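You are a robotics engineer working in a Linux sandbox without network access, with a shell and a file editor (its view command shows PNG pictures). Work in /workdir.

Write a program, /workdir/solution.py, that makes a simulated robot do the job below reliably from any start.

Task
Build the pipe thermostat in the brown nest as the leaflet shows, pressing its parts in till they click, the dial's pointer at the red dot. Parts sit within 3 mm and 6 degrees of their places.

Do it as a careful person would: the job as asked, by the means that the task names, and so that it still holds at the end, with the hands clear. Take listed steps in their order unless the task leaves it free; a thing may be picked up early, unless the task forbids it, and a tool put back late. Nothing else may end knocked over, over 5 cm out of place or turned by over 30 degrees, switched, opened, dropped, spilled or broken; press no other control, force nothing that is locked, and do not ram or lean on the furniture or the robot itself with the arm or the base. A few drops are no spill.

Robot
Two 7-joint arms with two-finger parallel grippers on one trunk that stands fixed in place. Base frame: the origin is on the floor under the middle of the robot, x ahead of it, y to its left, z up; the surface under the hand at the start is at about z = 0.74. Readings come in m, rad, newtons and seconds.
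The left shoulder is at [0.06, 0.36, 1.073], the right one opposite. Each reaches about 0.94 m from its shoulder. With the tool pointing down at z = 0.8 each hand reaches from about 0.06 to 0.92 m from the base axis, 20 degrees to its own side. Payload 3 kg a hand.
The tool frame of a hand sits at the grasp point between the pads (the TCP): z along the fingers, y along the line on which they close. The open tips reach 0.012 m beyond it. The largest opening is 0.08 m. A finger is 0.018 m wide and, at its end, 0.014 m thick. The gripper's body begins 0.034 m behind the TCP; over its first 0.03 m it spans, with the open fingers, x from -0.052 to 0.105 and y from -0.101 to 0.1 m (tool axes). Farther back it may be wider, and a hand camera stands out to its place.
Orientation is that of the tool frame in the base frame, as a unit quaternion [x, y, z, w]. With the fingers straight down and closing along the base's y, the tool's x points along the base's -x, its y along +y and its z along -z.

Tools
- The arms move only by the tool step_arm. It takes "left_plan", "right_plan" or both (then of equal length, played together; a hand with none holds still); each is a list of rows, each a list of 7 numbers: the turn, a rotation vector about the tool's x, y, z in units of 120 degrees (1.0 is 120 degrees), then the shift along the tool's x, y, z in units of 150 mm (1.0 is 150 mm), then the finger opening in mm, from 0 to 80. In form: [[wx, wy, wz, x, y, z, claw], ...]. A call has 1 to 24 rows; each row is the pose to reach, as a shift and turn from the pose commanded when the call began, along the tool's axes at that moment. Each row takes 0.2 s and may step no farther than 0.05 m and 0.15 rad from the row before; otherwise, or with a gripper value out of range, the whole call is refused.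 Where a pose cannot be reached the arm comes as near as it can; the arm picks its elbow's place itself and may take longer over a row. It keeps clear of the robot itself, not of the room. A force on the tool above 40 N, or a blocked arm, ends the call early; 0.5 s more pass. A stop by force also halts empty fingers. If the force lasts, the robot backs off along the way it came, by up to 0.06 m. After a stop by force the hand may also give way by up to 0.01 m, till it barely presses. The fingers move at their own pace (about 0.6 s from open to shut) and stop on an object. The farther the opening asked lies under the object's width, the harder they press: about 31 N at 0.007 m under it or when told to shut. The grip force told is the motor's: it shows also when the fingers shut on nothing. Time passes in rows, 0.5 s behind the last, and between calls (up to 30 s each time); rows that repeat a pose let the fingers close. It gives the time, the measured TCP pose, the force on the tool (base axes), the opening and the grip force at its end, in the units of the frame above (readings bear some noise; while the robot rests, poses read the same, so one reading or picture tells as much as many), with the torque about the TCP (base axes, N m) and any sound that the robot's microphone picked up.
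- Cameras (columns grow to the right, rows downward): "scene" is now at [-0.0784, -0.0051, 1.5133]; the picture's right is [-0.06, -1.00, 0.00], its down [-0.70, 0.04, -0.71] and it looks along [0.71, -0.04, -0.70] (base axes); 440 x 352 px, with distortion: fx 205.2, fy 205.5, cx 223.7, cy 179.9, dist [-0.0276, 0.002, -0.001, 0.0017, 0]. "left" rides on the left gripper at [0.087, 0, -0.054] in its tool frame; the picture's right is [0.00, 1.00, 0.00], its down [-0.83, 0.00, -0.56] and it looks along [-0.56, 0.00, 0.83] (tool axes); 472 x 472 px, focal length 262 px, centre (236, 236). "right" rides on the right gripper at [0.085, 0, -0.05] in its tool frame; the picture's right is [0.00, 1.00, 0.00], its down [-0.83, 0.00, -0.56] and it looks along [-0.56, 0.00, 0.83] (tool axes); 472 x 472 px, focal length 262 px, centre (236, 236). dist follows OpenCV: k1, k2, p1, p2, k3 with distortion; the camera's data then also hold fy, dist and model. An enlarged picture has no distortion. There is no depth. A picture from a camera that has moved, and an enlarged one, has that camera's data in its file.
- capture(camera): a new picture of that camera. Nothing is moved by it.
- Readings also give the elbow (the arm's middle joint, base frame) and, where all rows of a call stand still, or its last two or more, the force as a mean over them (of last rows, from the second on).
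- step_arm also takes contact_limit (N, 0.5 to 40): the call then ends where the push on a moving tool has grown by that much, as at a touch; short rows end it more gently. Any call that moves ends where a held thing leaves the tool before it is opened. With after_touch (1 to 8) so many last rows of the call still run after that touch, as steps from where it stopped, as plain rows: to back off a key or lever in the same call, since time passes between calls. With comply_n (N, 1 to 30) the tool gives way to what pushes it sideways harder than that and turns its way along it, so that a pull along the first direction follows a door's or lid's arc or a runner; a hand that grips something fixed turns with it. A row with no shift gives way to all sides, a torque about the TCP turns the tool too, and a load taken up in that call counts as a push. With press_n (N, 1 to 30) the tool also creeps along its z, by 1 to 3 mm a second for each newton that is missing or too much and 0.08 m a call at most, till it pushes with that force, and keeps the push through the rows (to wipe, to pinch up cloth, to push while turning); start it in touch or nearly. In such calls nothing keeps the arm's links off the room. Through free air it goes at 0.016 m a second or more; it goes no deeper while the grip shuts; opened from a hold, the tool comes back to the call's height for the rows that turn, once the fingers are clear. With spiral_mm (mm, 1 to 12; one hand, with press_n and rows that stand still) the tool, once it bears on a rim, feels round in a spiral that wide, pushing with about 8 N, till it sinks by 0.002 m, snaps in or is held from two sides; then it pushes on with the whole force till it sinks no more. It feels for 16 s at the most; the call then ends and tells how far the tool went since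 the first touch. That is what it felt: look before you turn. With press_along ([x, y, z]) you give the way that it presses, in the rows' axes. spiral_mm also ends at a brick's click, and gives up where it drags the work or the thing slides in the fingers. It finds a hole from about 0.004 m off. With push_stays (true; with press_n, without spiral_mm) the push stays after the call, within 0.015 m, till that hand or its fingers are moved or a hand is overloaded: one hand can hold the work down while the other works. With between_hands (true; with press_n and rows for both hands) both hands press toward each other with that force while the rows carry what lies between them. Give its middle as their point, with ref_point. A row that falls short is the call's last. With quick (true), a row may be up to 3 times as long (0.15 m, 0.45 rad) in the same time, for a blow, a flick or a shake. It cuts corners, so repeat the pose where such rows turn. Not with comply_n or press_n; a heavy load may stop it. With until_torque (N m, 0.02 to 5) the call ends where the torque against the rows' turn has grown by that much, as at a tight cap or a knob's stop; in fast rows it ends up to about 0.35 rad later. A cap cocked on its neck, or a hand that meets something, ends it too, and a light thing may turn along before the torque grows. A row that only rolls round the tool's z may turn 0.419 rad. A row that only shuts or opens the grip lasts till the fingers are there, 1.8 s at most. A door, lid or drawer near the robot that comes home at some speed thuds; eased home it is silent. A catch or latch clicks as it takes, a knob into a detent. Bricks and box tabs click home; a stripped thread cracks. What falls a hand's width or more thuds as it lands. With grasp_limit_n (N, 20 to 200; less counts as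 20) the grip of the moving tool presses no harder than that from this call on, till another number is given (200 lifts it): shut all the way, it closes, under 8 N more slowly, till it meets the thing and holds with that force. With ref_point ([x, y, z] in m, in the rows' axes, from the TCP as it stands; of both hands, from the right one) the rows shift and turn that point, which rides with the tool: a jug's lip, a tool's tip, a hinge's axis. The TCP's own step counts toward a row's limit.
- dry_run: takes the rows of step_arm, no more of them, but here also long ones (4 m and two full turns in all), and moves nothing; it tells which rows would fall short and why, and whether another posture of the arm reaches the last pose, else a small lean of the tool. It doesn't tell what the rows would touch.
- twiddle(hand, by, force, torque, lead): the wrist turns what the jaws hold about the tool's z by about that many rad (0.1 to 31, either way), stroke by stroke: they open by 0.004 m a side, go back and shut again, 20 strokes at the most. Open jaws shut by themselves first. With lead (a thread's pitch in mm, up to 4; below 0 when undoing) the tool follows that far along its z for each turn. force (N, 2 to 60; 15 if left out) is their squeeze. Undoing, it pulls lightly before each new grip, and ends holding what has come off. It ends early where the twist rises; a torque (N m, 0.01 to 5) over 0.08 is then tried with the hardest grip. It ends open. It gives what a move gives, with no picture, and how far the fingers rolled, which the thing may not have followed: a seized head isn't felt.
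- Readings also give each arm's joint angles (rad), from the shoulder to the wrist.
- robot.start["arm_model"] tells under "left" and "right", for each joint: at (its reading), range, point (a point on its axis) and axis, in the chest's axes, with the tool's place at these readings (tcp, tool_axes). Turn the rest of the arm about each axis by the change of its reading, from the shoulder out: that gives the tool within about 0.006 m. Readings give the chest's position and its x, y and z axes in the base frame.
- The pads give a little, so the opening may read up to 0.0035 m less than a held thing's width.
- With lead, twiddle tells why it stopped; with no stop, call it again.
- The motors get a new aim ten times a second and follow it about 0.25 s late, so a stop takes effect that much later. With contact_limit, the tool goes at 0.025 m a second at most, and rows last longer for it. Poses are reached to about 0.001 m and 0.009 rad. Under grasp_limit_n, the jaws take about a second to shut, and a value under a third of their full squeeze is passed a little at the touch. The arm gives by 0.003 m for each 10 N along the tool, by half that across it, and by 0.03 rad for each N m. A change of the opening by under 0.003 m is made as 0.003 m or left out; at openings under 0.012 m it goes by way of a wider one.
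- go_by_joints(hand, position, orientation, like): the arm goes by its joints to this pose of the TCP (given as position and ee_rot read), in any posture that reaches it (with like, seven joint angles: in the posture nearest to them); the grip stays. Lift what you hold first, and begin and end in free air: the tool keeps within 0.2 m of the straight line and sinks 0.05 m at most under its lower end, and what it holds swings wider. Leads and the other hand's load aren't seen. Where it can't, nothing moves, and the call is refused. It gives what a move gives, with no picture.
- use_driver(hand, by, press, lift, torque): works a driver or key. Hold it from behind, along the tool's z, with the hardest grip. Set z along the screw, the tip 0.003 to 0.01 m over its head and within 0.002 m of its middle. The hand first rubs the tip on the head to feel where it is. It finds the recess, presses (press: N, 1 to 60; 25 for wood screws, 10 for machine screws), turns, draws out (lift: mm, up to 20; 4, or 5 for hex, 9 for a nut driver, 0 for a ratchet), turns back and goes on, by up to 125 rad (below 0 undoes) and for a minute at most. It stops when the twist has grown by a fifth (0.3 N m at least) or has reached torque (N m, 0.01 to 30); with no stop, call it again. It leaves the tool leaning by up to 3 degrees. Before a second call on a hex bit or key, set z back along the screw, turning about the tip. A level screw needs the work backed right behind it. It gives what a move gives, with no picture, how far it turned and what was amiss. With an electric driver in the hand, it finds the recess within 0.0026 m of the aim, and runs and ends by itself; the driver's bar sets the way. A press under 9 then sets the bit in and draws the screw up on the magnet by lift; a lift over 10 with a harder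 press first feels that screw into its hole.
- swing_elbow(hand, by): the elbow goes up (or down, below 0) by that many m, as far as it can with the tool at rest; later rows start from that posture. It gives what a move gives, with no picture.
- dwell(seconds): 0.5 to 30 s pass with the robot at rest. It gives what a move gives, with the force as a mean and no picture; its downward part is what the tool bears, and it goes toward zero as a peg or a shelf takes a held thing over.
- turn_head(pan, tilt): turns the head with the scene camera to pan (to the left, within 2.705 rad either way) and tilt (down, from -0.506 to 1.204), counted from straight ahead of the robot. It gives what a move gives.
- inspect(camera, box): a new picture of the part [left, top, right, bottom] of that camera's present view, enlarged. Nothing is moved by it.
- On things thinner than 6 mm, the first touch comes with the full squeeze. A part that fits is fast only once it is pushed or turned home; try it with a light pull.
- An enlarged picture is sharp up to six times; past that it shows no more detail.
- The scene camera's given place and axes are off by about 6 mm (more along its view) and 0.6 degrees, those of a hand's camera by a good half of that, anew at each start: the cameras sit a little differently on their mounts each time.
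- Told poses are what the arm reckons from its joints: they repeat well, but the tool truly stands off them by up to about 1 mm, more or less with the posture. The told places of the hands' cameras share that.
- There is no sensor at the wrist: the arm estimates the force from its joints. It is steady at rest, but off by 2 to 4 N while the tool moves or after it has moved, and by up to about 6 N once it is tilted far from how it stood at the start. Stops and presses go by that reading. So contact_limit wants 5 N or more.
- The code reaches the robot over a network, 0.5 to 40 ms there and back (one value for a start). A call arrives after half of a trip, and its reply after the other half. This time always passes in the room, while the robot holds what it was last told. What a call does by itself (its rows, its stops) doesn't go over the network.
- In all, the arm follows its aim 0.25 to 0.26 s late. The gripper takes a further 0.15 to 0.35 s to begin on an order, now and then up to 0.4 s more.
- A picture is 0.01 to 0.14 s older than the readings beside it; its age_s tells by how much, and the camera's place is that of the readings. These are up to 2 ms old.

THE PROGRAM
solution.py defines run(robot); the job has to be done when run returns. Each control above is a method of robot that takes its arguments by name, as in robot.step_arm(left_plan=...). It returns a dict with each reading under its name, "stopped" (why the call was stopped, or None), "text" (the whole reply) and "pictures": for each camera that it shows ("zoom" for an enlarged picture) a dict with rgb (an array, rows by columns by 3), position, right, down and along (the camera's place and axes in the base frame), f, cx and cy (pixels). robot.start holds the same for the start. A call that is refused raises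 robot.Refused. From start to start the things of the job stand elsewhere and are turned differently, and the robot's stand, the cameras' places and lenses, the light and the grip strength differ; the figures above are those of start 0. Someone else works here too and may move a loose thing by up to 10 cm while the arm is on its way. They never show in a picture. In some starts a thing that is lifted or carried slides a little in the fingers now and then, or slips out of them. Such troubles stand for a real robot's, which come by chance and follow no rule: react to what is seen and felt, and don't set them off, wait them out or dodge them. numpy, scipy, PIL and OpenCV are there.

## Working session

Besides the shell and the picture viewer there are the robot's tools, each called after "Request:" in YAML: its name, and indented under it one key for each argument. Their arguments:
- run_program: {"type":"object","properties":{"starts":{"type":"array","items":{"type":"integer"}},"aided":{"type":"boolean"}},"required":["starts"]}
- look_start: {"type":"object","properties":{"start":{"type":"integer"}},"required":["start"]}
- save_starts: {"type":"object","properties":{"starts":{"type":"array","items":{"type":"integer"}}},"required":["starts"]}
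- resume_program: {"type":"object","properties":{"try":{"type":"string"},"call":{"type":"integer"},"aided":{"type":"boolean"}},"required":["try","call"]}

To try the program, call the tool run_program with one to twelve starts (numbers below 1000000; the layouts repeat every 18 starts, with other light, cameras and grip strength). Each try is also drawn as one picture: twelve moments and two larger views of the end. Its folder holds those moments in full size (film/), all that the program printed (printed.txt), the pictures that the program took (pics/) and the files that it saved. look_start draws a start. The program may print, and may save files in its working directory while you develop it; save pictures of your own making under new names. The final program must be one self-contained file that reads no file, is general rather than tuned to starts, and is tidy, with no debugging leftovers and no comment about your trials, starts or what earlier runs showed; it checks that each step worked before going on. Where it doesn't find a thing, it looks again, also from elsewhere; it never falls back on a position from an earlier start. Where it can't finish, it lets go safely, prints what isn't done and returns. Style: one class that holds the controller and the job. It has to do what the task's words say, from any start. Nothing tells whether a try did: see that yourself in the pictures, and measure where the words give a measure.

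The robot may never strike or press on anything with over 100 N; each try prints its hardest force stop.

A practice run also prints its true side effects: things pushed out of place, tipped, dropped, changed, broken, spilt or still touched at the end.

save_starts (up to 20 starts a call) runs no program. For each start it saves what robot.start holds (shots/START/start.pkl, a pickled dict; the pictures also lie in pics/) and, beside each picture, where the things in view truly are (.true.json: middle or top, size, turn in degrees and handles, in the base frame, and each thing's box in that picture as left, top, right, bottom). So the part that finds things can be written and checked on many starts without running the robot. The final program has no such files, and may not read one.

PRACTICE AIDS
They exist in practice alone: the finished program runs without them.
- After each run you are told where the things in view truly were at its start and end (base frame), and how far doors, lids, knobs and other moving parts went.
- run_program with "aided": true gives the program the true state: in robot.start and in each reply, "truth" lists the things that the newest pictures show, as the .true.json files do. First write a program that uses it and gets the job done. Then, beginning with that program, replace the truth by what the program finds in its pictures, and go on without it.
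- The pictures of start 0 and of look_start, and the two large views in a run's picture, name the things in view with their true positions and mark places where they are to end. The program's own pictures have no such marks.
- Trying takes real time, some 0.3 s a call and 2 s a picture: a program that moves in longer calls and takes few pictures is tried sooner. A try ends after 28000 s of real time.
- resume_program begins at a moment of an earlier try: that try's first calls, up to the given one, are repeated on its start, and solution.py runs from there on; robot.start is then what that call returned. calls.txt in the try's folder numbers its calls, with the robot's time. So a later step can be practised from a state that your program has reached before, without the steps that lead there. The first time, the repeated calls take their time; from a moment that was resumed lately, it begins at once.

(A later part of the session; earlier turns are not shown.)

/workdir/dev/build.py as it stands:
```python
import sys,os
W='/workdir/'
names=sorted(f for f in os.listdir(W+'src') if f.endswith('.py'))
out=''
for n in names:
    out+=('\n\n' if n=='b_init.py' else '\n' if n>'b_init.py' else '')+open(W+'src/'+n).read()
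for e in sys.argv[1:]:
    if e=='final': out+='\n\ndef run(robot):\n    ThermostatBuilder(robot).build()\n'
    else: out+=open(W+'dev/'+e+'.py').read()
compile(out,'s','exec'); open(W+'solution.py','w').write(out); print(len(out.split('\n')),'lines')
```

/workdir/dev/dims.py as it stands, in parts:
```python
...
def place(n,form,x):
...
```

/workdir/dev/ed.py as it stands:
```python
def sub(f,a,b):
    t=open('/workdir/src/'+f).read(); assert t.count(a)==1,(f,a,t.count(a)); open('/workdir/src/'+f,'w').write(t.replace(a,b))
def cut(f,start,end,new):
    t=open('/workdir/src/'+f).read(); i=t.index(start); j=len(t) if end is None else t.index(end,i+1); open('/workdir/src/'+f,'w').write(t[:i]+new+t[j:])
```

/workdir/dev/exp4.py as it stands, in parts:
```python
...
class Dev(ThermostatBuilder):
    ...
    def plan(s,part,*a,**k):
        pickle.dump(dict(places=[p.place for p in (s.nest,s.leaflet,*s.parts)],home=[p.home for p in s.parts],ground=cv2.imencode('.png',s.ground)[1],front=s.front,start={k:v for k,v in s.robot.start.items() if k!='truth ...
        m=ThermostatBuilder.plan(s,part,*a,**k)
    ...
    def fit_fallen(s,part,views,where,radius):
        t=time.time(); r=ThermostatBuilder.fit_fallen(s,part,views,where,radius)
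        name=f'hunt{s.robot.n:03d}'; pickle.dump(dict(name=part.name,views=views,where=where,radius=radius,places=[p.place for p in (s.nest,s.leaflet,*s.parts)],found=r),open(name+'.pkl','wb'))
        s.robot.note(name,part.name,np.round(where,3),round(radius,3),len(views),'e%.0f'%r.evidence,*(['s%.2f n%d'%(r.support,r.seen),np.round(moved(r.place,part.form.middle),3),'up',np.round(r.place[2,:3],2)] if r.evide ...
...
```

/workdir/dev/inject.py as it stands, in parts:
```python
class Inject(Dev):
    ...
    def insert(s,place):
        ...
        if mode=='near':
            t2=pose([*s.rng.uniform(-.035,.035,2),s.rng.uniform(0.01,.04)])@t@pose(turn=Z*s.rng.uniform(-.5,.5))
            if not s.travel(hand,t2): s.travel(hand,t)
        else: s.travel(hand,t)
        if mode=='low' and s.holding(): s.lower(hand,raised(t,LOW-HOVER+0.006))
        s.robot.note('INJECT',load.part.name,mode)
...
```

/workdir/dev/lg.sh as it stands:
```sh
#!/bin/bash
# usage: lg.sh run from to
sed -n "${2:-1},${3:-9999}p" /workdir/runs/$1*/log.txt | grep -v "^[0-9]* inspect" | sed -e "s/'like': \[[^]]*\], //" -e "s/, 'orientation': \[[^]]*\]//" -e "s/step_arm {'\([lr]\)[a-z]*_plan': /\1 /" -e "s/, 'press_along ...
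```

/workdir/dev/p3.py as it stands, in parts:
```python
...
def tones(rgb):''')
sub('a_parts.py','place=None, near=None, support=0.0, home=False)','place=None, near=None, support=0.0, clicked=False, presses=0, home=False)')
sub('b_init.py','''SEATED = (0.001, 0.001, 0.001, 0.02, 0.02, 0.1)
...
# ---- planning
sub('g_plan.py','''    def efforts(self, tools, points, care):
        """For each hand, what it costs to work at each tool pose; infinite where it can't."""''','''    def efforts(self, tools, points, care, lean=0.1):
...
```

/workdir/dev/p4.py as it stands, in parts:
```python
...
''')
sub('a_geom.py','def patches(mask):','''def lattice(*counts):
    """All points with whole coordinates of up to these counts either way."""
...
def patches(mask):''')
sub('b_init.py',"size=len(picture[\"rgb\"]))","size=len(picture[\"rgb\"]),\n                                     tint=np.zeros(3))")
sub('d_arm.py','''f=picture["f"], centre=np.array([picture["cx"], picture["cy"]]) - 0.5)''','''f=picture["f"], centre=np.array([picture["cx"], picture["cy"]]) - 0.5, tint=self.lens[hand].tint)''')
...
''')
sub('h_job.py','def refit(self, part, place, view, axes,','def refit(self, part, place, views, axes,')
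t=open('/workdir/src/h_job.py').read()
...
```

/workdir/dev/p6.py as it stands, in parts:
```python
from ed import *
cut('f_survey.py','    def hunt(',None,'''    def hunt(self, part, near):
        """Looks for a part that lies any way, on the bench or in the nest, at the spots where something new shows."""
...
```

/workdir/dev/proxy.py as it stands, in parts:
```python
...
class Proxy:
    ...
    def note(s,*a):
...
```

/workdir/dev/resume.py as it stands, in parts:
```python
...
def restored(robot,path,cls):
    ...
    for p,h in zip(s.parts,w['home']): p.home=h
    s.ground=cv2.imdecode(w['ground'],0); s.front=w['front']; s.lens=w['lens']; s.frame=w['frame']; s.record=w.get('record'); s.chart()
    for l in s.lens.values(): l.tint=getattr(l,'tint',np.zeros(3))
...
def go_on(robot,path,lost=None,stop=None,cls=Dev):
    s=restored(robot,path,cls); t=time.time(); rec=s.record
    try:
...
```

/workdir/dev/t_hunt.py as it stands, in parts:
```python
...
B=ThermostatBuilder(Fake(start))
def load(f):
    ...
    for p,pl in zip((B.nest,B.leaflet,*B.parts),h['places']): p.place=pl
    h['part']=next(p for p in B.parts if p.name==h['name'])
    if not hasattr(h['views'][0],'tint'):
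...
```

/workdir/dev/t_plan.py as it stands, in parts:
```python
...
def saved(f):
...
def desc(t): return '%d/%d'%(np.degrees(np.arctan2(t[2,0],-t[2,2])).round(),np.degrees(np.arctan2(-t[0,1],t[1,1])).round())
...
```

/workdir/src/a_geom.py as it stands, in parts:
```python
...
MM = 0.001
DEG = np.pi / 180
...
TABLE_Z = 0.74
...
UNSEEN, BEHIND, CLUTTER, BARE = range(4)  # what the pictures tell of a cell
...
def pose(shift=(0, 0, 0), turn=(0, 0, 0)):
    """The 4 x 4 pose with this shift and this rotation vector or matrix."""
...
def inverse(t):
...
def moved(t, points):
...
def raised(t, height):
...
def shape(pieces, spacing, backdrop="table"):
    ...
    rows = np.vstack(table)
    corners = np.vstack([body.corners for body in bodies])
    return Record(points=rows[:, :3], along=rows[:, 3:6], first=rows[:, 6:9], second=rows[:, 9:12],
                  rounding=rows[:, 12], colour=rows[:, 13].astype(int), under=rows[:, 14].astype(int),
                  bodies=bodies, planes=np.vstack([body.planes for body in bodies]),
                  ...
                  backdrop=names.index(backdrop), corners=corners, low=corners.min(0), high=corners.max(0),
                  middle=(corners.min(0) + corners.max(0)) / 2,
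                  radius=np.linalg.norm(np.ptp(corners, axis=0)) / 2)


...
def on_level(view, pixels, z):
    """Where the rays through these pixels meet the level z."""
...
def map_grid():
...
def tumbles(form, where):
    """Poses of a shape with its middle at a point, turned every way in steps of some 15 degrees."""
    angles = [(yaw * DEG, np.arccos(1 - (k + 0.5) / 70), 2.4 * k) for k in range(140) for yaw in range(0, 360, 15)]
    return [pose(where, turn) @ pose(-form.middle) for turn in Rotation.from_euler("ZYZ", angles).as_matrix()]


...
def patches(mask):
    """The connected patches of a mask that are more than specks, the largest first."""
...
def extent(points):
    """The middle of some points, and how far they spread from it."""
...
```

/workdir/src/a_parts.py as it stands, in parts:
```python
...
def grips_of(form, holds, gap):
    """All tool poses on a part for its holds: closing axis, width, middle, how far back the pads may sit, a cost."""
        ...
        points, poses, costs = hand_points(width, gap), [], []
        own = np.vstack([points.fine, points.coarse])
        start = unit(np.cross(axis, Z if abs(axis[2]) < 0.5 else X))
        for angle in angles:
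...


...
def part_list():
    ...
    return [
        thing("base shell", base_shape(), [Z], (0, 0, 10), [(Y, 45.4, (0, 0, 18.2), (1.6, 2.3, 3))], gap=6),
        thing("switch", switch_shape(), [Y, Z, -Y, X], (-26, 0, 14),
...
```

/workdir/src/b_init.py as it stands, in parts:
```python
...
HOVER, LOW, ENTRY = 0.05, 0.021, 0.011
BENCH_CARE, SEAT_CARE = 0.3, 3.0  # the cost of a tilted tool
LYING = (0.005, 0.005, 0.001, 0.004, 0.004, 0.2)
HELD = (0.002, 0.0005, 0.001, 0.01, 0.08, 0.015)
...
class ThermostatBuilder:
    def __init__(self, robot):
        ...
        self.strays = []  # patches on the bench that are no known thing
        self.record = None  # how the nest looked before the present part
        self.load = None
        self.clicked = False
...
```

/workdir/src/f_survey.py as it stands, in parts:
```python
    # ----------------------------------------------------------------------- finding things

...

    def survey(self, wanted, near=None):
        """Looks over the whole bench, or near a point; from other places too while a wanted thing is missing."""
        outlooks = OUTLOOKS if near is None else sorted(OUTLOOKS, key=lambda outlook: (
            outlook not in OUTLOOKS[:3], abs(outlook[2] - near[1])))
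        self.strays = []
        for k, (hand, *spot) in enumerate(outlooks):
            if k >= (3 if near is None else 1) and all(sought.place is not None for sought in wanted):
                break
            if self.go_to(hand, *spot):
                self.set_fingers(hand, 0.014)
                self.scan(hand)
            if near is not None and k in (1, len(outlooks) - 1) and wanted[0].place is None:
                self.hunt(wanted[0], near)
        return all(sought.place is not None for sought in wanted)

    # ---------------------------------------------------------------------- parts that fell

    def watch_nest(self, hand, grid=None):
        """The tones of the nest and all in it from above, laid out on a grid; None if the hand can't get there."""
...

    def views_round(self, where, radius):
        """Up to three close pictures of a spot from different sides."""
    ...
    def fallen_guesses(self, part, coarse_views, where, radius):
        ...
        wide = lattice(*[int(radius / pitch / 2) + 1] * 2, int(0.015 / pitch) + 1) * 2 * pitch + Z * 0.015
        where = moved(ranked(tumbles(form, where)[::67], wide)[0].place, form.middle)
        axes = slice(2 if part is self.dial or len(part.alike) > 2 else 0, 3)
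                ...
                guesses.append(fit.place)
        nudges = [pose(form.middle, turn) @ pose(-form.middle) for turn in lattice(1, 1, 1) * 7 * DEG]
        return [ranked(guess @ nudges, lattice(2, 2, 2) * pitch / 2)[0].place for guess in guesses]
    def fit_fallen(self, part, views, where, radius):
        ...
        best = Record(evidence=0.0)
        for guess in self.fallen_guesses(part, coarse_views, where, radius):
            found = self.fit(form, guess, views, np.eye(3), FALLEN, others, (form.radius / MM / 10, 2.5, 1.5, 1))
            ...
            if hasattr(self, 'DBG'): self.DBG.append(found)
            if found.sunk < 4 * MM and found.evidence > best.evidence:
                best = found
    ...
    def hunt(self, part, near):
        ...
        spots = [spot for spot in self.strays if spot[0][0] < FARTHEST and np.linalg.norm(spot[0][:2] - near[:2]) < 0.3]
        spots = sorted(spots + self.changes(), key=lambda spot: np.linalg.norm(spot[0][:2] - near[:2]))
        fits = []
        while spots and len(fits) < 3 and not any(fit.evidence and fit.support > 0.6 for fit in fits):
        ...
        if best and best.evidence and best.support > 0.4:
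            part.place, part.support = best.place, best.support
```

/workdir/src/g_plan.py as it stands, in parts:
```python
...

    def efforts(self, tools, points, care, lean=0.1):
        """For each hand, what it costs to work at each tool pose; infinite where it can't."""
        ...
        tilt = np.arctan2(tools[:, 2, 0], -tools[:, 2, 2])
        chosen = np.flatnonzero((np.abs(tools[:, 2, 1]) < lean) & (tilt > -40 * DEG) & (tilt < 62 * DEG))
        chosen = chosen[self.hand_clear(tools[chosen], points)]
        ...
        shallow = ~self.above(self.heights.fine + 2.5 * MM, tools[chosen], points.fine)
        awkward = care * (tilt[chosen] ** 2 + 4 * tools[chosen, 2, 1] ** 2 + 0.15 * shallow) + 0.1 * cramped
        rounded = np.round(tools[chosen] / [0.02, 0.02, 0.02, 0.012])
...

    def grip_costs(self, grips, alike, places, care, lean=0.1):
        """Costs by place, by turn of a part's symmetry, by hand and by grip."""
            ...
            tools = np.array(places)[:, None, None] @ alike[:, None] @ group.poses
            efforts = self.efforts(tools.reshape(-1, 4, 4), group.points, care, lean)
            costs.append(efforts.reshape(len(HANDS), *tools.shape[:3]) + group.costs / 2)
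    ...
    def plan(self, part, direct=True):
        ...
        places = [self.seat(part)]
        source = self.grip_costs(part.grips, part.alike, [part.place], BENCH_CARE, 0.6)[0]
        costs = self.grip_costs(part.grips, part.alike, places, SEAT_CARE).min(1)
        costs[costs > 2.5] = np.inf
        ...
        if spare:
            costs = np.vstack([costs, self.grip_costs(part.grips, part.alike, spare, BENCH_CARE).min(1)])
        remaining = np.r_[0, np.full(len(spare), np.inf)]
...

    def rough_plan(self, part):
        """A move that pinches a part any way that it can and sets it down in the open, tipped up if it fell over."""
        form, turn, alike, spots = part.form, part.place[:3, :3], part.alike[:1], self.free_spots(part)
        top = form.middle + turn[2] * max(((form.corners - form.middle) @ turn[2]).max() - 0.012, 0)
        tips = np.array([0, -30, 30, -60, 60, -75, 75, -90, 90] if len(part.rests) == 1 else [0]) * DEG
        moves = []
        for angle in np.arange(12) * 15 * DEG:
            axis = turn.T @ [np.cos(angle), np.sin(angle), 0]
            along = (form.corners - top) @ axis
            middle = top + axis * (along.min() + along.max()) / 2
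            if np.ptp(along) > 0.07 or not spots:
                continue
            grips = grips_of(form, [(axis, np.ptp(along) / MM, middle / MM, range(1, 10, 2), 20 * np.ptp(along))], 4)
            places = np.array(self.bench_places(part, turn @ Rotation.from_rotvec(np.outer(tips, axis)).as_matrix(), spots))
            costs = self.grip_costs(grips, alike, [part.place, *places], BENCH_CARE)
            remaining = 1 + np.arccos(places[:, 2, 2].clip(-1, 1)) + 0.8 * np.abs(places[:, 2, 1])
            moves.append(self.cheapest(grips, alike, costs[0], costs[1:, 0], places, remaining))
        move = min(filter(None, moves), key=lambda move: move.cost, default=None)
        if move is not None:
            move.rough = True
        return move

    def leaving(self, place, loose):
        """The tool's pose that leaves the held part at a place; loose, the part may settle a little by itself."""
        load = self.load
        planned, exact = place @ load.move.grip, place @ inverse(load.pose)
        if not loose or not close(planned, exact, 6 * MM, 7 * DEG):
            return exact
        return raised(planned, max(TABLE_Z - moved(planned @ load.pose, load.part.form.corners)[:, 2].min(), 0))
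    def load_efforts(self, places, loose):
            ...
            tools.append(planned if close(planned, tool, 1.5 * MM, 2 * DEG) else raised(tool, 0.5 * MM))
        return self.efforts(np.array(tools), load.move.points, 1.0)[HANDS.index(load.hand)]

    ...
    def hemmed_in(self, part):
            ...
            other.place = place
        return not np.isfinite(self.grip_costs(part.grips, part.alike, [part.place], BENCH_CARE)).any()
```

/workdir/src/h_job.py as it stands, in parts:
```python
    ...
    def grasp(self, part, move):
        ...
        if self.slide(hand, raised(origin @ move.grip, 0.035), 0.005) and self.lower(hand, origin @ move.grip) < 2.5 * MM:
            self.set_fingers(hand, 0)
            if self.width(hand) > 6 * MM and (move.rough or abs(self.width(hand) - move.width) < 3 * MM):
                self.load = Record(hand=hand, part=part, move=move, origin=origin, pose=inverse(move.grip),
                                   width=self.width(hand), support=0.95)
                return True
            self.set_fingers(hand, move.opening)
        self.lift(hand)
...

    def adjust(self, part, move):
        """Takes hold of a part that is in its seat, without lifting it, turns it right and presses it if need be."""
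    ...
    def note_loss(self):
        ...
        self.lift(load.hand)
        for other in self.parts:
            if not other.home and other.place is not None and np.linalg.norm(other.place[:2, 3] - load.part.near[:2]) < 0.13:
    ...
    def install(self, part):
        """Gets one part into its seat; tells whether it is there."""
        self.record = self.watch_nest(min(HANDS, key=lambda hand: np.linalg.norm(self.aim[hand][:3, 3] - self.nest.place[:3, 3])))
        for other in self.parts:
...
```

```bash
cd /workdir; W=190 dev/lg.sh 027_start52 58 96; W=190 dev/lg.sh 027_start54 36 42;  cd dev; S=0.6 C=8 python t_hunt.py old 027_start50:201 027_start50:234 027_start49:117 027_start49:204 027_start51:342 027_start55:077 027_start51:262 027_start48:340
```

```text
35 l 7 [0, 0, 0, -8.9, 0, -49.2, 0.0]} -> t49.3 [849.5, 361.5, 813.2] F[0.8, 0, -1.6] w44.2 g40 
## fit036_1 refit_load base shell s0.93 n327 [0.84, -0.03, -0.13, -0.15, 0.32, -0.12]
## dest [0.688 0.466 0.74 ]
37 l go [0.81, 0.361, 0.843]} -> t51.2 [809.5, 361.8, 842.7] F[1.3, -0.7, 0.8] w44.2 g40 
38 l go [0.739, 0.411, 0.843]} -> t53.8 [739.2, 411.0, 842.7] F[1.4, -0.3, 0.2] w44.2 g40 
39 l go [0.649, 0.46, 0.843]} -> t56.2 [662.8, 453.5, 843.6] F[1.2, 0.5, 1.6] w0.0 g31 heard: thud | stopped (left hand): the held thing left the tool; the commanded pose is now the measured
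## TRAVEL FAILED left [688.1, 466.36, 813.14, 85.6, 148.26, -7.49]
40 l 7 [0, 0, 0, -7.7, 0, -49.4, 0.0]} -> t58.1 [662.9, 452.6, 893.2] F[1.1, 0, 1.4] w0.0 g31 
41 l go [0.69, 0.3, 1.03]} -> t60.6 [689.8, 300.4, 1030.0] F[1.4, 1.2, 1.5] w0.0 g31 
42 l 5 [0, 0, 0, 0, 0, 0, 14.0]} -> t62.6 [689.8, 300.2, 1030.1] F[1.5, 0.8, 2.2] w13.9 g0 
43 capture {camera: left}  taken
## rec base shell [0.661 0.453 0.75 ] 0.027 0.72
## rec terminal block [0.723 0.341 0.75 ] 0.015 0.90
## survey True []
## plan base shell left w45 tilt 30 yaw -52 seat {}
46 l 5 [0, 0, 0, 0, 0, 0, 57.4]} -> t66.5 [689.8, 300.2, 1030.1] F[1.6, 0.8, 2.2] w57.8 g0 
47 l go [0.663, 0.453, 0.813]} -> t68.2 [663.2, 452.6, 813.5] F[1.9, -2.4, 0.2] w57.8 g0 
## fit048_2 look_again base shell s0.79 n293 [0.06, -1.47, 0.01, -0.03, -0.05, 0.05]
## rec base shell [0.658 0.459 0.748] 0.015 0.82
49 l 4 [0, -0.1, 0, -8.5, -0.9, 12.4, 57.4]} -> t70.8 [663.3, 451.6, 798.1] F[3.5, -0.9, 0.6] w57.8 g0 
50 l 9 [0, 0, 0, -17.5, 0, 30.3, 57.4], contact_limit: 8} -> t73.1 [663.0, 451.0, 762.6] F[2.9, 0.3, 2.1] w57.8 g0 
51 l 5 [0, 0, 0, 0, 0, 0, 0.0]} -> t75.2 [663.2, 451.0, 763.0] F[2.3, 0.9, 2.1] w50.8 g40 
52 l 5 [0, 0, 0, 0, 0, 0, 57.4]} -> t77.2 [663.2, 451.0, 763.0] F[2.3, 0.8, 2.2] w57.8 g0 
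53 l 7 [0, 0, 0, 25.0, 0, -43.3, 57.4]} -> t79.1 [662.9, 451.3, 813.2] F[0.5, 1.9, -1.7] w57.8 g0 
54 l go [0.69, 0.3, 1.03]} -> t80.9 [689.5, 299.8, 1030.0] F[2.7, 0.6, 0.8] w57.8 g0 
55 l 5 [0, 0, 0, 0, 0, 0, 14.0]} -> t83.0 [689.8, 300.3, 1030.3] F[2.8, 0.4, 1.1] w14.2 g0 
56 capture {camera: left}  taken
## rec base shell [0.66  0.454 0.75 ] 0.026 0.74
## survey True []
## plan base shell left w45 tilt 30 yaw -52 seat {}
58 l 5 [0, 0, 0, 0, 0, 0, 57.4]} -> t87.1 [689.8, 300.3, 1030.3] F[2.8, 0.2, 1.0] w57.1 g0 
59 l go [0.663, 0.453, 0.814]} -> t88.8 [663.2, 452.8, 813.3] F[1.9, -0.8, -0.7] w57.1 g0 
## fit060_3 look_again base shell s0.70 n293 [0.3, -1.65, -0.38, -0.04, -0.01, -0.01]
24 capture {camera: left}  taken
## rec switch [0.856 0.354 0.75 ] 0.017 0.84
## survey True []
## TRAVEL FAILED left [760.88, -16.22, 950, 0, -175.01, -0.0]
## plan base shell left w45 tilt -10 yaw -167 seat {}
26 l 5 [0, 0, 0, 0, 0, 0, 57.4]} -> t33.0 [690.3, 299.6, 1030.3] F[0.4, 0.8, -1.5] w57.8 g0 
027_start50:201 switch e0 0s
027_start50:234 switch e24 s0.23 n699 g1182 sunk1.9 [0.776 0.059 0.764] up [ 0.   -1.    0.01] 0s
027_start49:117 base shell e171 s0.75 n524 g9779 sunk0.3 [0.803 0.012 0.762] up [-0.    0.17 -0.99] 0s
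027_start49:204 base shell e120 s0.63 n559 g8986 sunk0.4 [0.621 0.243 0.748] up [ 0. -0. -1.] 0s
027_start51:342 cover e311 s0.79 n282 g6821 sunk1.3 [0.883 0.128 0.755] up [-0.   -0.08 -1.  ] 0s
027_start55:077 base shell e1310 s0.67 n886 g8448 sunk-0.2 [0.679 0.35  0.749] up [0.01 0.   1.  ] 0s
027_start51:262 pilot light e128 s0.86 n199 g184 sunk3.8 [0.77  0.075 0.774] up [-0.01 -0.03  1.  ] 0s
027_start48:340 dial e307 s0.81 n579 g847 sunk-1.7 [0.769 0.011 0.796] up [ 0. -0.  1.] 0s
```

View /workdir/view/m.png

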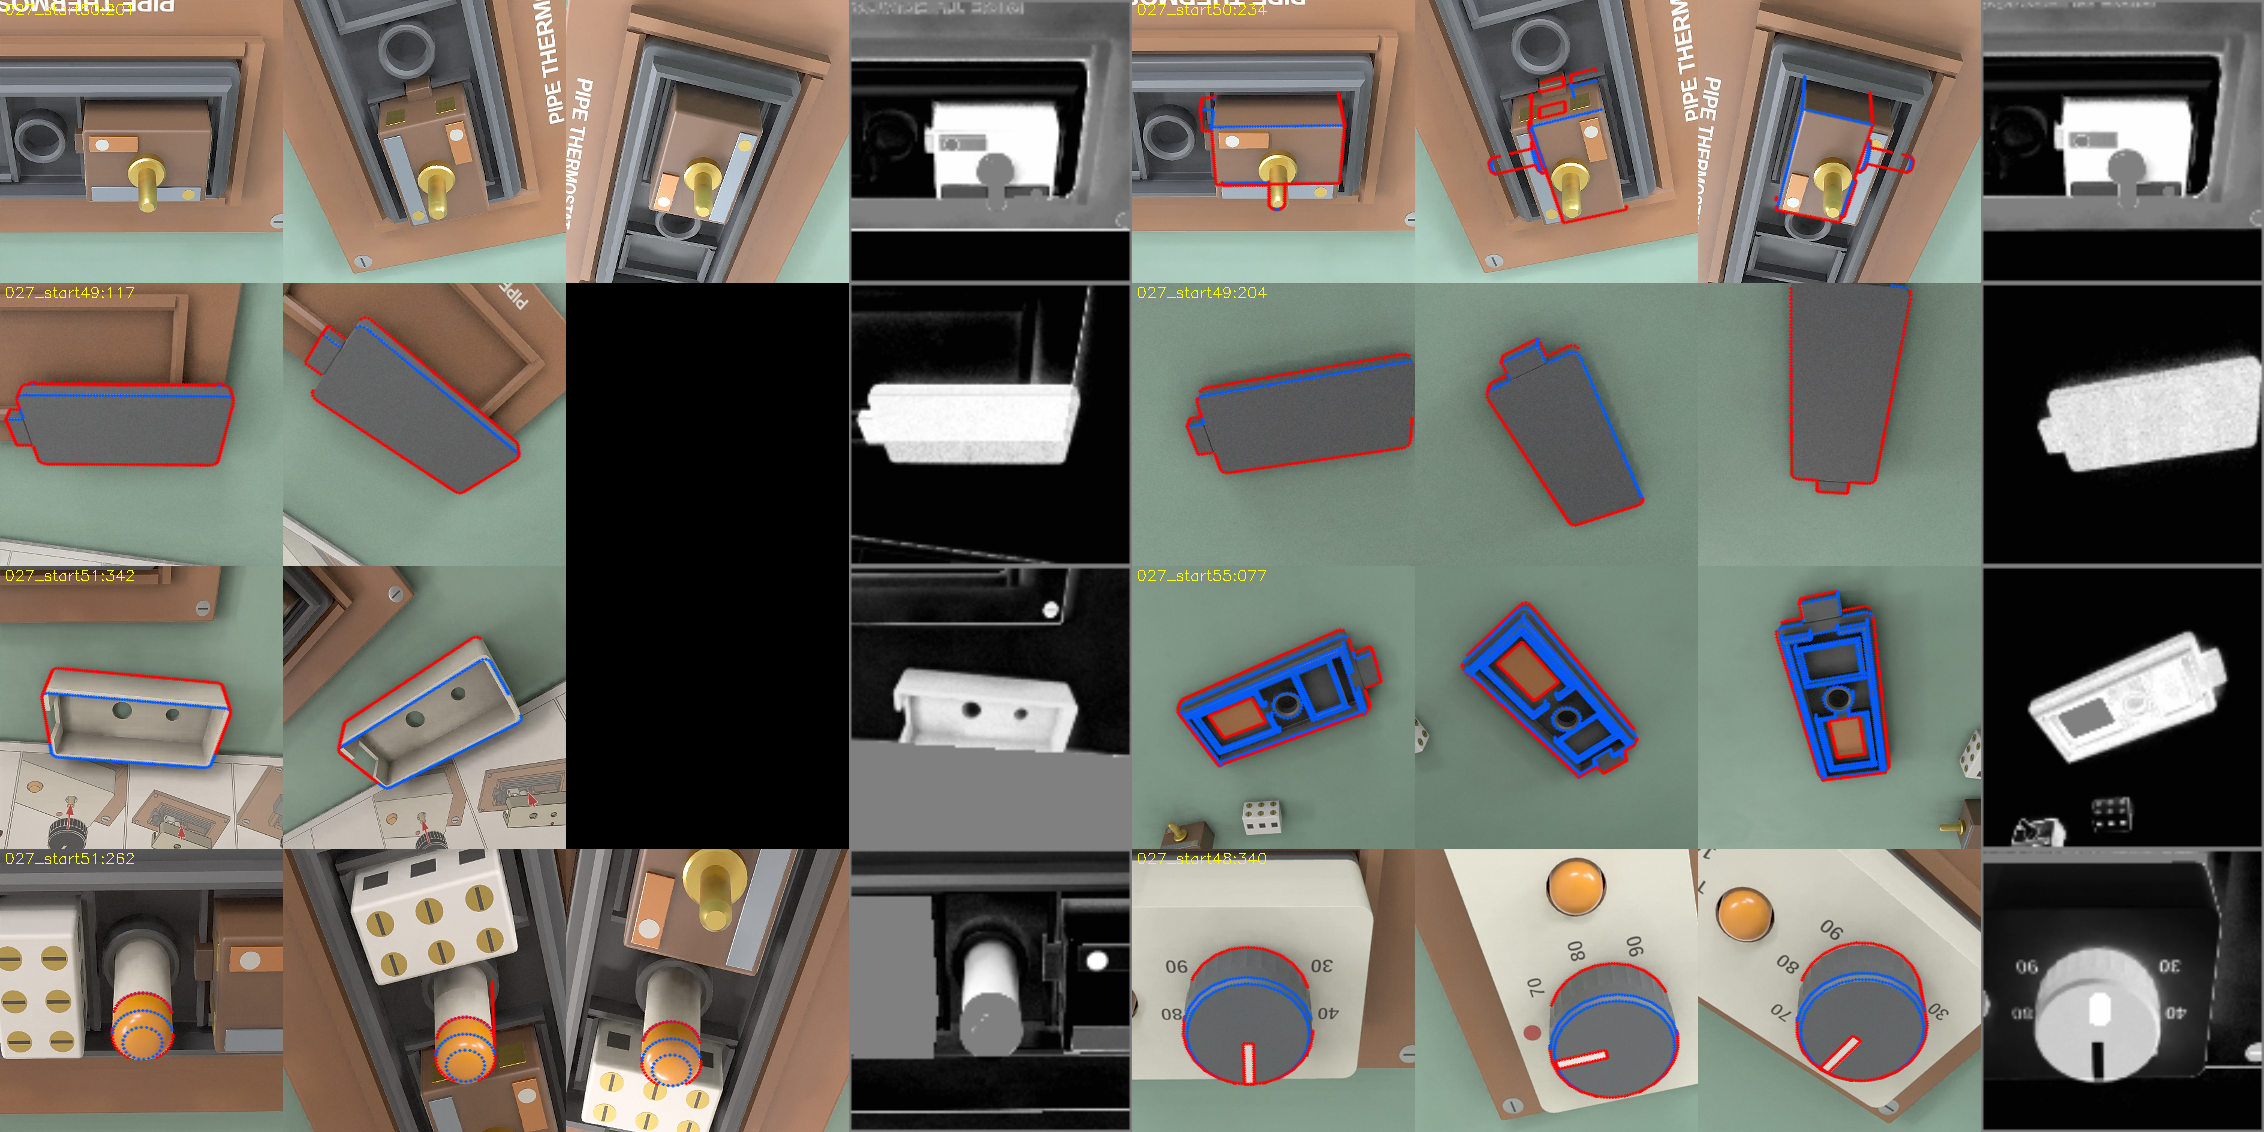

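```bash
cd /workdir/dev; cat > p7.py <<'E'
from ed import *
# centroid
sub('a_geom.py','''    corners = np.vstack([body.corners for body in bodies])
''','''    corners = np.vstack([body.corners for body in bodies])
    centre = np.average([body.corners.mean(0) for body in bodies], 0, [np.ptp(body.corners, 0).prod() for body in bodies])
''')
sub('a_geom.py','middle=(corners.min(0) + corners.max(0)) / 2,','middle=(corners.min(0) + corners.max(0)) / 2, centre=centre,')
sub('a_geom.py','with its middle at a point, turned','with its centre at a point, turned')
sub('a_geom.py','pose(where, turn) @ pose(-form.middle) for','pose(where, turn) @ pose(-form.centre) for')
sub('f_survey.py','wide)[0].place, form.middle)','wide)[0].place, form.centre)')
sub('f_survey.py','pose(form.middle, turn) @ pose(-form.middle) for','pose(form.centre, turn) @ pose(-form.centre) for')
sub('f_survey.py','for guess in self.fallen_guesses(part, coarse_views, where, radius):','for guess in [self.seat(part), *self.fallen_guesses(part, coarse_views, where, radius)]:')
# spots
cut('f_survey.py','    def watch_nest','    def views_round','''    def spots_in_nest(self, hand, part):
        """The largest patches of a part's colours that the known things in and round the nest don't explain."""
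        view = self.likeness(self.photograph(hand, moved(self.nest.place, [0, 0, 0.02]), 0.11), self.things())
        new = view.gain[part.form.body_colours[:2]].max(0) > 0.8
        return [extent(on_level(view, np.argwhere(patch)[:, ::-1], TABLE_Z + 0.025)) for patch in patches(new)[:3]]

''')
cut('f_survey.py','    def survey(','    # ------','''    def survey(self, wanted, near=None):
        """Looks over the whole bench, or near a point; from other places too while a wanted thing is missing."""
        outlooks = OUTLOOKS if near is None else sorted(OUTLOOKS, key=lambda outlook: (
            outlook not in OUTLOOKS[:3], abs(outlook[2] - near[1])))
        self.strays = []
        for k, (hand, *spot) in enumerate(outlooks):
            if k >= (3 if near is None else 1) and all(sought.place is not None for sought in wanted):
                break
            if self.go_to(hand, *spot):
                self.set_fingers(hand, 0.014)
                self.scan(hand)
                if near is not None and wanted[0].place is None and abs(spot[1] - self.nest.place[1, 3]) < 0.2:
                    self.strays += self.spots_in_nest(hand, wanted[0])
            if near is not None and k in (1, len(outlooks) - 1) and wanted[0].place is None:
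                self.hunt(wanted[0], near)
        return all(sought.place is not None for sought in wanted)

''')
sub('f_survey.py','''        spots = sorted(spots + self.changes(), key=lambda spot: np.linalg.norm(spot[0][:2] - near[:2]))
''','''        spots.sort(key=lambda spot: np.linalg.norm(spot[0][:2] - near[:2]) + abs(spot[1] - part.form.radius))
        spots.insert(2, (moved(self.seat(part), part.form.centre), part.form.radius))
''')
sub('f_survey.py','''            part.place, part.support = best.place, best.support
''','''            part.place, part.support = best.place, best.support
            own = np.linalg.norm(map_grid() - moved(part.place, part.form.middle)[:2], axis=-1) < part.form.radius + 0.04
            self.ground[own & (self.ground == CLUTTER)] = BEHIND
''')
sub('b_init.py','''        self.record = None  # how the nest looked before the present part
''','')
cut('h_job.py','        self.record = self.watch_nest','        for other in self.parts:','')
# grips: margin and retry
sub('a_parts.py','        own = np.vstack([points.fine, points.coarse])\n','        own = np.vstack([points.fine, points.fine + Z * 1.2 * MM, points.coarse])\n') if 'own = np.vstack' in open('/workdir/src/a_parts.py').read() else None
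sub('a_parts.py','(1.6, 2.3, 3))]','(1.6, 2.3, 3, 3.7))]')
sub('h_job.py','''            self.set_fingers(hand, 0)
            if self.width''','''            self.set_fingers(hand, 0)
            if self.width(hand) > move.width + 3 * MM and not move.rough:
                self.set_fingers(hand, move.opening)
                self.slide(hand, raised(self.aim[hand], 1.3 * MM), 0.002)
                self.set_fingers(hand, 0)
            if self.width''')
# manners
sub('b_init.py','BENCH_CARE, SEAT_CARE = 0.3, 3.0  # the cost of a tilted tool\n','''TAKING, LEAVING, CARRYING, SEATING, TIPPING = (Record(care=care, lean=lean, tilt=tilt * DEG) for care, lean, tilt in (
    (0.3, 0.6, 62), (0.3, 0.1, 62), (1.0, 0.1, 62), (3.0, 0.1, 62), (0.1, 0.1, 100)))
''')
f='g_plan.py'
sub(f,'def efforts(self, tools, points, care, lean=0.1):','def efforts(self, tools, points, manner):')
sub(f,'< lean) & (tilt > -40 * DEG) & (tilt < 62 * DEG))','< manner.lean) & (tilt > -40 * DEG) & (tilt < manner.tilt))')
sub(f,'awkward = care *','awkward = manner.care *')
sub(f,'def grip_costs(self, grips, alike, places, care, lean=0.1):','def grip_costs(self, grips, alike, places, manner):')
sub(f,'group.points, care, lean)','group.points, manner)')
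sub(f,'[part.place], BENCH_CARE, 0.6)','[part.place], TAKING)')
sub(f,'places, SEAT_CARE)','places, SEATING)')
sub(f,'spare, BENCH_CARE)','spare, LEAVING)')
sub(f,'[part.place], BENCH_CARE)).any()','[part.place], LEAVING)).any()')
sub(f,'load.move.points, 1.0)','load.move.points, TIPPING if load.move.rough else CARRYING)')
cut(f,'    def rough_plan','    def leaving','''    def rough_plan(self, part):
        """A move that pinches a part any way that it can and sets it down in the open, tipped up if it fell over."""
        form, turn, alike, spots = part.form, part.place[:3, :3], part.alike[:1], self.free_spots(part)
        top = form.middle + turn[2] * max(((form.corners - form.middle) @ turn[2]).max() - 0.012, 0)
        tips = np.array([0, -60, 60, -75, 75, -90, 90, -115, 115] if len(part.rests) == 1 else [0]) * DEG
        level = turn[:, np.abs(turn[2]).argmin()]
        moves = []
        for angle in np.arctan2(level[1], level[0]) + np.arange(12) * 15 * DEG:
            axis = turn.T @ [np.cos(angle), np.sin(angle), 0]
            along, aside = (form.corners - top) @ axis, np.cross(axis, turn[2])
            middle = top + axis * (along.min() + along.max()) / 2
            if np.ptp(along) > 0.07 or not spots:
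                continue
            shifts = (0, -0.03, 0.03) if np.ptp(form.corners @ aside) > 0.09 else (0,)
            grips = grips_of(form, [(axis, np.ptp(along) / MM, (middle + shift * aside) / MM, range(1, 10, 2),
                                     20 * np.ptp(along) + 10 * abs(shift)) for shift in shifts], 4)
            places = np.array(self.bench_places(part, turn @ Rotation.from_rotvec(np.outer(tips, axis)).as_matrix(), spots))
            source = self.grip_costs(grips, alike, [part.place], LEAVING)[0]
            if np.isfinite(source).any():
                costs = self.grip_costs(grips, alike, places, TIPPING)[:, 0]
                remaining = 1 + 2 * np.arccos(places[:, 2, 2].clip(-1, 1)) + 1.6 * np.abs(places[:, 2, 1])
                moves.append(self.cheapest(grips, alike, source, costs, places, remaining))
        move = min(filter(None, moves), key=lambda move: move.cost, default=None)
        if move is not None:
            move.rough = True
        return move

''')
E
python p7.py; grep -n "own = np" ../src/*.py; grep -n "CARE" ../src/*.py
python - <<'E'
import re
t=open('exp4.py').read()
i=t.index('    def watch_nest'); j=t.index('    def adjust')
t=t[:i]+'''    def hunt(s,part,near):
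        s.robot.note('strays',[(np.round(w[:2],3).tolist(),round(float(q),3)) for w,q in s.strays if np.linalg.norm(w[:2]-near[:2])<0.3],'near',np.round(near,3)); return ThermostatBuilder.hunt(s,part,near)
'''+t[j:]
t=t.replace(',record=s.record','').replace("places=[p.place for p in (s.nest,s.leaflet,*s.parts)],found=r","places=[p.place for p in (s.nest,s.leaflet,*s.parts)],frame=s.frame,found=r")
open('exp4.py','w').write(t)
t=open('resume.py').read().replace(" s.record=w.get('record');","").replace("; rec=s.record",""); open('resume.py','w').write(t)
t=open('t_hunt.py').read().replace("    h['part']=","    B.frame=h.get('frame'); h['part']="); open('t_hunt.py','w').write(t)
E
cat t_plan.py; S=0.6 C=8 N=2 python t_hunt.py new 027_start50:201 027_start50:234 027_start51:262
```

```text
../src/a_parts.py:115:        own = np.vstack([points.fine, points.fine + Z * 1.2 * MM, points.coarse])
../src/f_survey.py:208:            own = np.linalg.norm(map_grid() - moved(part.place, part.form.middle)[:2], axis=-1) < part.form.radius + 0.04
from lib import *
def world(k):
    d=glob.glob(W+f'runs/01[34]_start{k}')[0]; w=ld(d+'/world.pkl'); b=ThermostatBuilder(Fake(w[3]))
    for p,pl in zip((b.nest,b.leaflet,*b.parts),w[0]): p.place=pl
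    b.ground,b.front=w[1],w[2]; b.state=w[5]
    thin=(b.ground==CLUTTER)&(map_grid()[...,1]>-0.42); b.ground[thin]=BARE
    if k==34:
        for i,n in ((2,'white terminal block'),(4,'black cable grommet')):
            p=b.parts[i]; t=w[4][n]; p.place=resting(p.form,p.rests[0],t['centre'],t['yaw']*DEG)
    return b
def saved(f):
    w=ld(f); b=ThermostatBuilder(Fake(w['start']))
    for p,pl in zip((b.nest,b.leaflet,*b.parts),w['places']): p.place=pl
    for p,h in zip(b.parts,w['home']): p.home=h
    b.ground=cv2.imdecode(w['ground'],0); b.front=w['front']; b.lens=w['lens']; b.frame=w['frame']; b.chart()
    return b,next(p for p in b.parts if p.name==w['part'])
def desc(t): return '%d/%d'%(np.degrees(np.arctan2(t[2,0],-t[2,2])).round(),np.degrees(np.arctan2(-t[0,1],t[1,1])).round())
class Sim(ThermostatBuilder):
    def carry(s,p,m):
        s.load=Record(hand=m.hand,part=p,pose=inverse(m.grip),move=m,origin=p.place); src=p.place@m.grip; p.place=None
        e=s.destination(); s.load=None
        s.line+=' [%s %s w%.0f %s>%s %s]'%(p.name[:3],m.hand[0],m.width*1000,desc(src),desc(e.place@m.grip),'ROUGH' if m.rough else '' if e.remaining else 'SEAT')
        p.place=e.place; p.home=not e.remaining
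    def survey(s,*a): s.line+=' STUCK '+a[0][0].name; return False
if __name__=='__main__':
  for k in map(int,sys.argv[1:]):
    b=world(k); b.__class__=Sim; b.line=f'{k}:'; t0=time.time()
    ok=all(b.install(p) for p in b.parts)
    print(b.line,ok,'%.0fs'%(time.time()-t0),flush=True)
027_start50:201 switch e951 s0.91 n1164 g1825 sunk0.3 [0.769 0.058 0.776] up [0. 0. 1.] 16s
      0 e951 s0.91 n1164 g1825 sunk0.3 [0.769 0.058 0.776] up [0. 0. 1.]
      21 e949 s0.91 n1164 g1825 sunk0.3 [0.769 0.058 0.776] up [0. 0. 1.]
027_start50:234 switch e968 s0.92 n1163 g1824 sunk0.1 [0.769 0.059 0.776] up [ 0. -0.  1.] 17s
      0 e968 s0.92 n1163 g1824 sunk0.1 [0.769 0.059 0.776] up [ 0. -0.  1.]
      12 e967 s0.92 n1163 g1824 sunk0.1 [0.769 0.059 0.776] up [ 0. -0.  1.]
027_start51:262 pilot light e125 s0.94 n173 g186 sunk3.3 [0.77  0.075 0.774] up [ 0.01 -0.    1.  ] 10s
      1 e125 s0.94 n173 g186 sunk3.3 [0.77  0.075 0.774] up [ 0.01 -0.    1.  ]
      0 e117 s0.84 n207 g124 sunk4.0 [0.77  0.075 0.774] up [-0.04 -0.05  1.  ]
```

```bash
cd /workdir/dev; python - <<'E'
from ed import *
sub('f_survey.py','found.sunk < 4 * MM','found.sunk < 4.4 * MM')
E
(python t_plan.py 18 19 20 21 22 23 24 25 26 > /tmp/a.txt 2>&1 &  python t_plan.py 27 28 29 30 31 32 33 34 35 > /tmp/b.txt 2>&1; wait); cat /tmp/a.txt /tmp/b.txt | sed -e 's/ w/ /g' -e 's/\/-\?[0-9]*//g'; ls ../runs/027_start49/world* ../runs/027_start51/world* | tr '\n' ' ' | sed 's/..\/runs\/027_//g'
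```

```text
18: [bas l 45 10>10 SEAT] [swi l 40 -35>55 ] [swi l 40 0>0 SEAT] [ter r 30 -35>55 ] [ter r 18 0>0 SEAT] [pil l 12 -30>60 ] [pil r 12 0>0 SEAT] [gro r 20 0>0 SEAT] [cov r 52 0>0 SEAT] [dia r 31 -10>-10 SEAT] True 25s
19: [pil l 12 -20>-20 ] [bas l 45 0>0 SEAT] [swi l 40 -35>55 ] [swi l 40 0>0 SEAT] [ter l 22 0>0 ] [ter l 30 -35>55 ] [ter l 18 0>0 SEAT] [pil l 12 -30>60 ] [pil l 12 0>0 SEAT] [gro r 20 -10>-10 SEAT] [cov l 52 0>0 SEAT] [dia r 31 -20>-20 SEAT] True 39s
20: [bas l 45 0>0 SEAT] [swi l 44 45>45 ] [swi l 40 55>-35 ] [swi l 40 0>0 SEAT] [ter r 30 -35>55 ] [ter l 18 0>0 SEAT] [pil l 12 -30>60 ] [pil l 12 0>0 SEAT] [gro r 20 -10>-10 SEAT] [cov l 52 20>20 SEAT] [dia r 31 25>25 SEAT] True 35s
21: [bas l 45 10>10 SEAT] [swi l 40 55>-35 ] [swi l 40 0>0 SEAT] [ter l 30 0>0 ] [ter r 30 -35>55 ] [ter r 18 0>0 SEAT] [pil r 37 0>0 ] [pil l 12 -30>60 ] [pil r 12 0>0 SEAT] [gro r 20 10>10 SEAT] [cov r 52 0>0 SEAT] [dia r 31 -10>-10 SEAT] True 38s
22: [bas r 45 0>0 SEAT] [swi l 44 -25>-25 ] [swi l 40 55>-35 ] [swi l 40 0>0 SEAT] [ter l 30 -35>55 ] [ter r 18 0>0 SEAT] [pil r 12 -30>60 ] [pil r 12 0>0 SEAT] [gro r 20 -10>-10 SEAT] [cov r 52 0>0 SEAT] [dia r 31 -10>-10 SEAT] True 29s
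23: [gro l 19 25>25 ] [bas l 45 0>0 SEAT] [swi l 40 -10>-10 ] [swi l 40 55>-35 ] [swi l 40 0>0 SEAT] [ter l 30 -10>-10 ] [ter r 30 -35>55 ] [ter l 18 0>0 SEAT] [pil r 37 -15>0 ] [pil l 12 -30>60 ] [pil l 12 0>0 SEAT] [gro l 20 0>0 SEAT] [cov l 52 10>10 SEAT] [dia l 31 -25>-25 SEAT] True 50s
24: [bas l 45 0>0 SEAT] [swi l 44 0>0 ] [swi r 40 -35>55 ] [swi l 40 0>0 SEAT] [ter l 30 0>0 ] [ter l 30 -35>55 ] [ter l 18 0>0 SEAT] [pil r 12 -30>60 ] [pil l 12 0>0 SEAT] [gro r 20 -35>-35 ] [gro l 20 0>0 SEAT] [cov l 52 0>0 SEAT] [dia l 31 -20>-20 SEAT] True 39s
25: [bas l 45 -10>-10 SEAT] [swi l 40 25>25 ] [swi l 40 55>-35 ] [swi l 40 0>0 SEAT] [ter l 30 -35>55 ] [ter r 18 0>0 SEAT] [pil r 12 -30>60 ] [pil r 12 0>0 SEAT] [gro r 20 -10>-10 SEAT] [cov r 52 0>0 SEAT] [dia r 31 -10>-10 SEAT] True 34s
26: [bas l 45 10>10 SEAT] [swi l 44 0>0 ] [swi l 40 -35>55 ] [swi l 40 0>0 SEAT] [ter l 30 -20>-20 ] [ter r 30 -35>55 ] [ter r 18 0>0 SEAT] [pil r 37 0>0 ] [pil l 12 -30>60 ] [pil r 12 0>0 SEAT] [gro r 20 -10>-10 SEAT] [cov r 52 0>0 SEAT] [dia r 31 -10>-10 SEAT] True 42s
27: [ter l 30 -25>-25 ] [bas l 45 0>0 SEAT] [swi l 44 20>20 ] [swi l 40 -35>55 ] [swi l 40 0>0 SEAT] [ter l 30 -35>55 ] [ter l 18 0>0 SEAT] [pil l 12 -30>60 ] [pil l 12 0>0 SEAT] [gro l 20 10>10 SEAT] [cov l 52 10>10 SEAT] [dia l 31 10>10 SEAT] True 38s
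28: [bas l 45 0>0 SEAT] [swi l 44 0>0 ] [swi r 40 -35>55 ] [swi l 40 0>0 SEAT] [ter l 30 0>0 ] [ter l 30 -35>55 ] [ter l 18 0>0 SEAT] [pil r 37 -5>-5 ] [pil l 12 -30>60 ] [pil l 12 0>0 SEAT] [gro r 20 0>0 SEAT] [cov l 52 0>0 SEAT] [dia r 31 10>10 SEAT] True 42s
29: [bas l 45 -10>-10 SEAT] [swi l 40 55>-35 ] [swi l 40 0>0 SEAT] [ter l 30 0>0 ] [ter r 30 -35>55 ] [ter r 18 0>0 SEAT] [pil r 37 0>0 ] [pil l 12 -30>60 ] [pil r 12 0>0 SEAT] [gro r 20 -10>-10 SEAT] [cov r 52 0>0 SEAT] [dia r 31 10>10 SEAT] True 40s
30: [bas l 45 10>10 SEAT] [swi l 44 10>10 ] [swi r 40 -35>55 ] [swi l 40 0>0 SEAT] [ter l 30 -35>55 ] [ter r 18 0>0 SEAT] [pil r 12 -10>-10 ] [pil l 12 -30>60 ] [pil r 12 0>0 SEAT] [gro r 20 -10>-10 SEAT] [cov r 52 0>0 SEAT] [dia r 31 -10>-10 SEAT] True 33s
31: [bas l 45 10>10 SEAT] [swi r 44 25>25 ] [swi r 40 55>-35 ] [swi l 40 0>0 SEAT] [ter l 22 0>0 ] [ter r 30 -35>55 ] [ter r 18 0>0 SEAT] [pil r 12 20>20 ] [pil r 12 -30>60 ] [pil r 12 0>0 SEAT] [gro l 19 0>0 ] [gro r 20 -10>-10 SEAT] [cov r 52 0>0 SEAT] [dia r 31 10>10 SEAT] True 46s
32: [bas l 45 0>0 SEAT] [swi l 44 0>0 ] [swi l 40 -35>55 ] [swi l 40 0>0 SEAT] [ter r 30 -35>55 ] [ter l 18 0>0 SEAT] [pil l 37 0>0 ] [pil r 12 -30>60 ] [pil l 12 0>0 SEAT] [gro r 20 10>10 SEAT] [cov l 52 10>10 SEAT] [dia r 31 -10>-10 SEAT] True 35s
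33: [bas l 45 0>0 SEAT] [swi l 44 0>0 ] [swi l 40 -35>55 ] [swi l 40 0>0 SEAT] [ter l 30 -35>55 ] [ter l 18 0>0 SEAT] [pil r 37 15>0 ] [pil l 12 -30>60 ] [pil l 12 0>0 SEAT] [gro r 20 10>10 SEAT] [cov l 52 0>0 SEAT] [dia r 31 10>10 ] [dia l 31 0>0 SEAT] True 39s
34: [bas l 45 10>10 ] [bas l 45 30>30 SEAT] [swi l 44 0>0 ] [swi l 40 -35>55 ] [swi l 40 10>10 SEAT] [ter l 30 -35>55 ] [ter l 18 20>20 SEAT] [pil l 12 -30>60 ] [pil l 12 -20>-20 SEAT] [gro l 20 0>0 ] [gro r 20 -35>-35 SEAT] [cov r 52 0>0 ] [cov r 52 45>45 ] [cov l 52 -30>-30 SEAT] [dia r 31 -25>-25 SEAT] True 47s
35: [bas l 45 10>10 SEAT] [swi r 40 55>-35 ] [swi l 40 0>0 SEAT] [ter l 30 0>0 ] [ter r 30 -35>55 ] [ter r 18 0>0 SEAT] [pil r 12 20>20 ] [pil r 12 -30>60 ] [pil r 12 0>0 SEAT] [gro r 20 -10>-10 SEAT] [cov r 52 0>0 SEAT] [dia r 31 -10>-10 SEAT] True 38s
start49/world027.pkl start49/world039.pkl start49/world042.pkl start49/world048.pkl start49/world063.pkl start49/world117.pkl start49/world134.pkl start49/world172.pkl start49/world204.pkl start49/world219.pkl start49/world234.pkl start49/world264.pkl start49/world293.pkl start49/world322.pkl start49/world351.pkl start49/world380.pkl start51/world033.pkl start51/world062.pkl start51/world087.pkl start51/world103.pkl start51/world119.pkl start51/world144.pkl start51/world161.pkl start51/world190.pkl start51/world208.pkl start51/world228.pkl start51/world262.pkl start51/world265.pkl start51/world281.pkl start51/world304.pkl start51/world330.pkl start51/world342.pkl start51/world354.pkl start51/world364.pkl start51/world374.pkl start51/world384.pkl start51/world426.pkl start51/world438.pkl start51/world448.pkl start51/world458.pkl start51/world468.pkl start51/world512.pkl start51/world522.pkl start51/world532.pkl start51/world572.pkl 
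```

```bash
cd /workdir/dev; cat > t_rough2.py <<'E'
from t_plan import *
for f in sys.argv[1:]:
    b,p=saved(W+'runs/'+f.replace(':','/world')+'.pkl'); t=time.time()
    own=np.linalg.norm(map_grid()-moved(p.place,p.form.middle)[:2],axis=-1)<p.form.radius+0.04; b.ground[own&(b.ground==CLUTTER)]=BEHIND
    m=b.plan(p)
    if m is None: print(f,'NONE','%.0fs'%(time.time()-t)); continue
    src=p.place@m.grip
    b.load=Record(hand=m.hand,part=p,pose=inverse(m.grip),move=m,origin=p.place); p.place=None; e=b.destination()
    print(f,m.hand,'w%.0f'%(m.width*1e3),desc(src),'>',desc(e.place@m.grip),'up',np.round(e.place[2,:3],2),'tcp',np.round((e.place@m.grip)[:3,3],3),'in part',np.round(m.grip[:3,3],3),m.rough,'%.0fs'%(time.time()-t))
E
python t_rough2.py 027_start49:117 027_start49:204 027_start49:264 027_start51:342 027_start50:062 2>&1 | tail
```

```text
027_start49:117 right w20 0/95 > 0/90 up [ 0. -0.  1.] tcp [ 0.771 -0.066  0.774] in part [-0.     0.     0.014] False 0s
027_start49:204 right w52 -35/100 > 80/100 up [0.91 0.   0.42] tcp [ 0.634 -0.382  0.801] in part [ 0.012 -0.    -0.002] True 16s
027_start49:264 left w52 -24/-104 > 66/-104 up [1.   0.   0.01] tcp [0.634 0.191 0.805] in part [ 0.009 -0.    -0.001] True 17s
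027_start51:342 NONE 1s
027_start50:062 right w30 -35/-14 > 55/-90 up [0. 0. 1.] tcp [ 0.589 -0.3    0.76 ] in part [0.012 0.    0.02 ] False 5s
```

```bash
cd /workdir; python - <<'E'
t=open('dev/inject.py').read()
t=t.replace("        if mode=='low' and s.holding()","        if not s.holding(): return\n        if mode=='low' and s.holding()").replace("s.rng.uniform(0.01,.04)","s.rng.uniform(0.0,.025)")
open('dev/inject.py','w').write(t)
E
python dev/build.py proxy exp4 inject
```

```text
1669 lines
```

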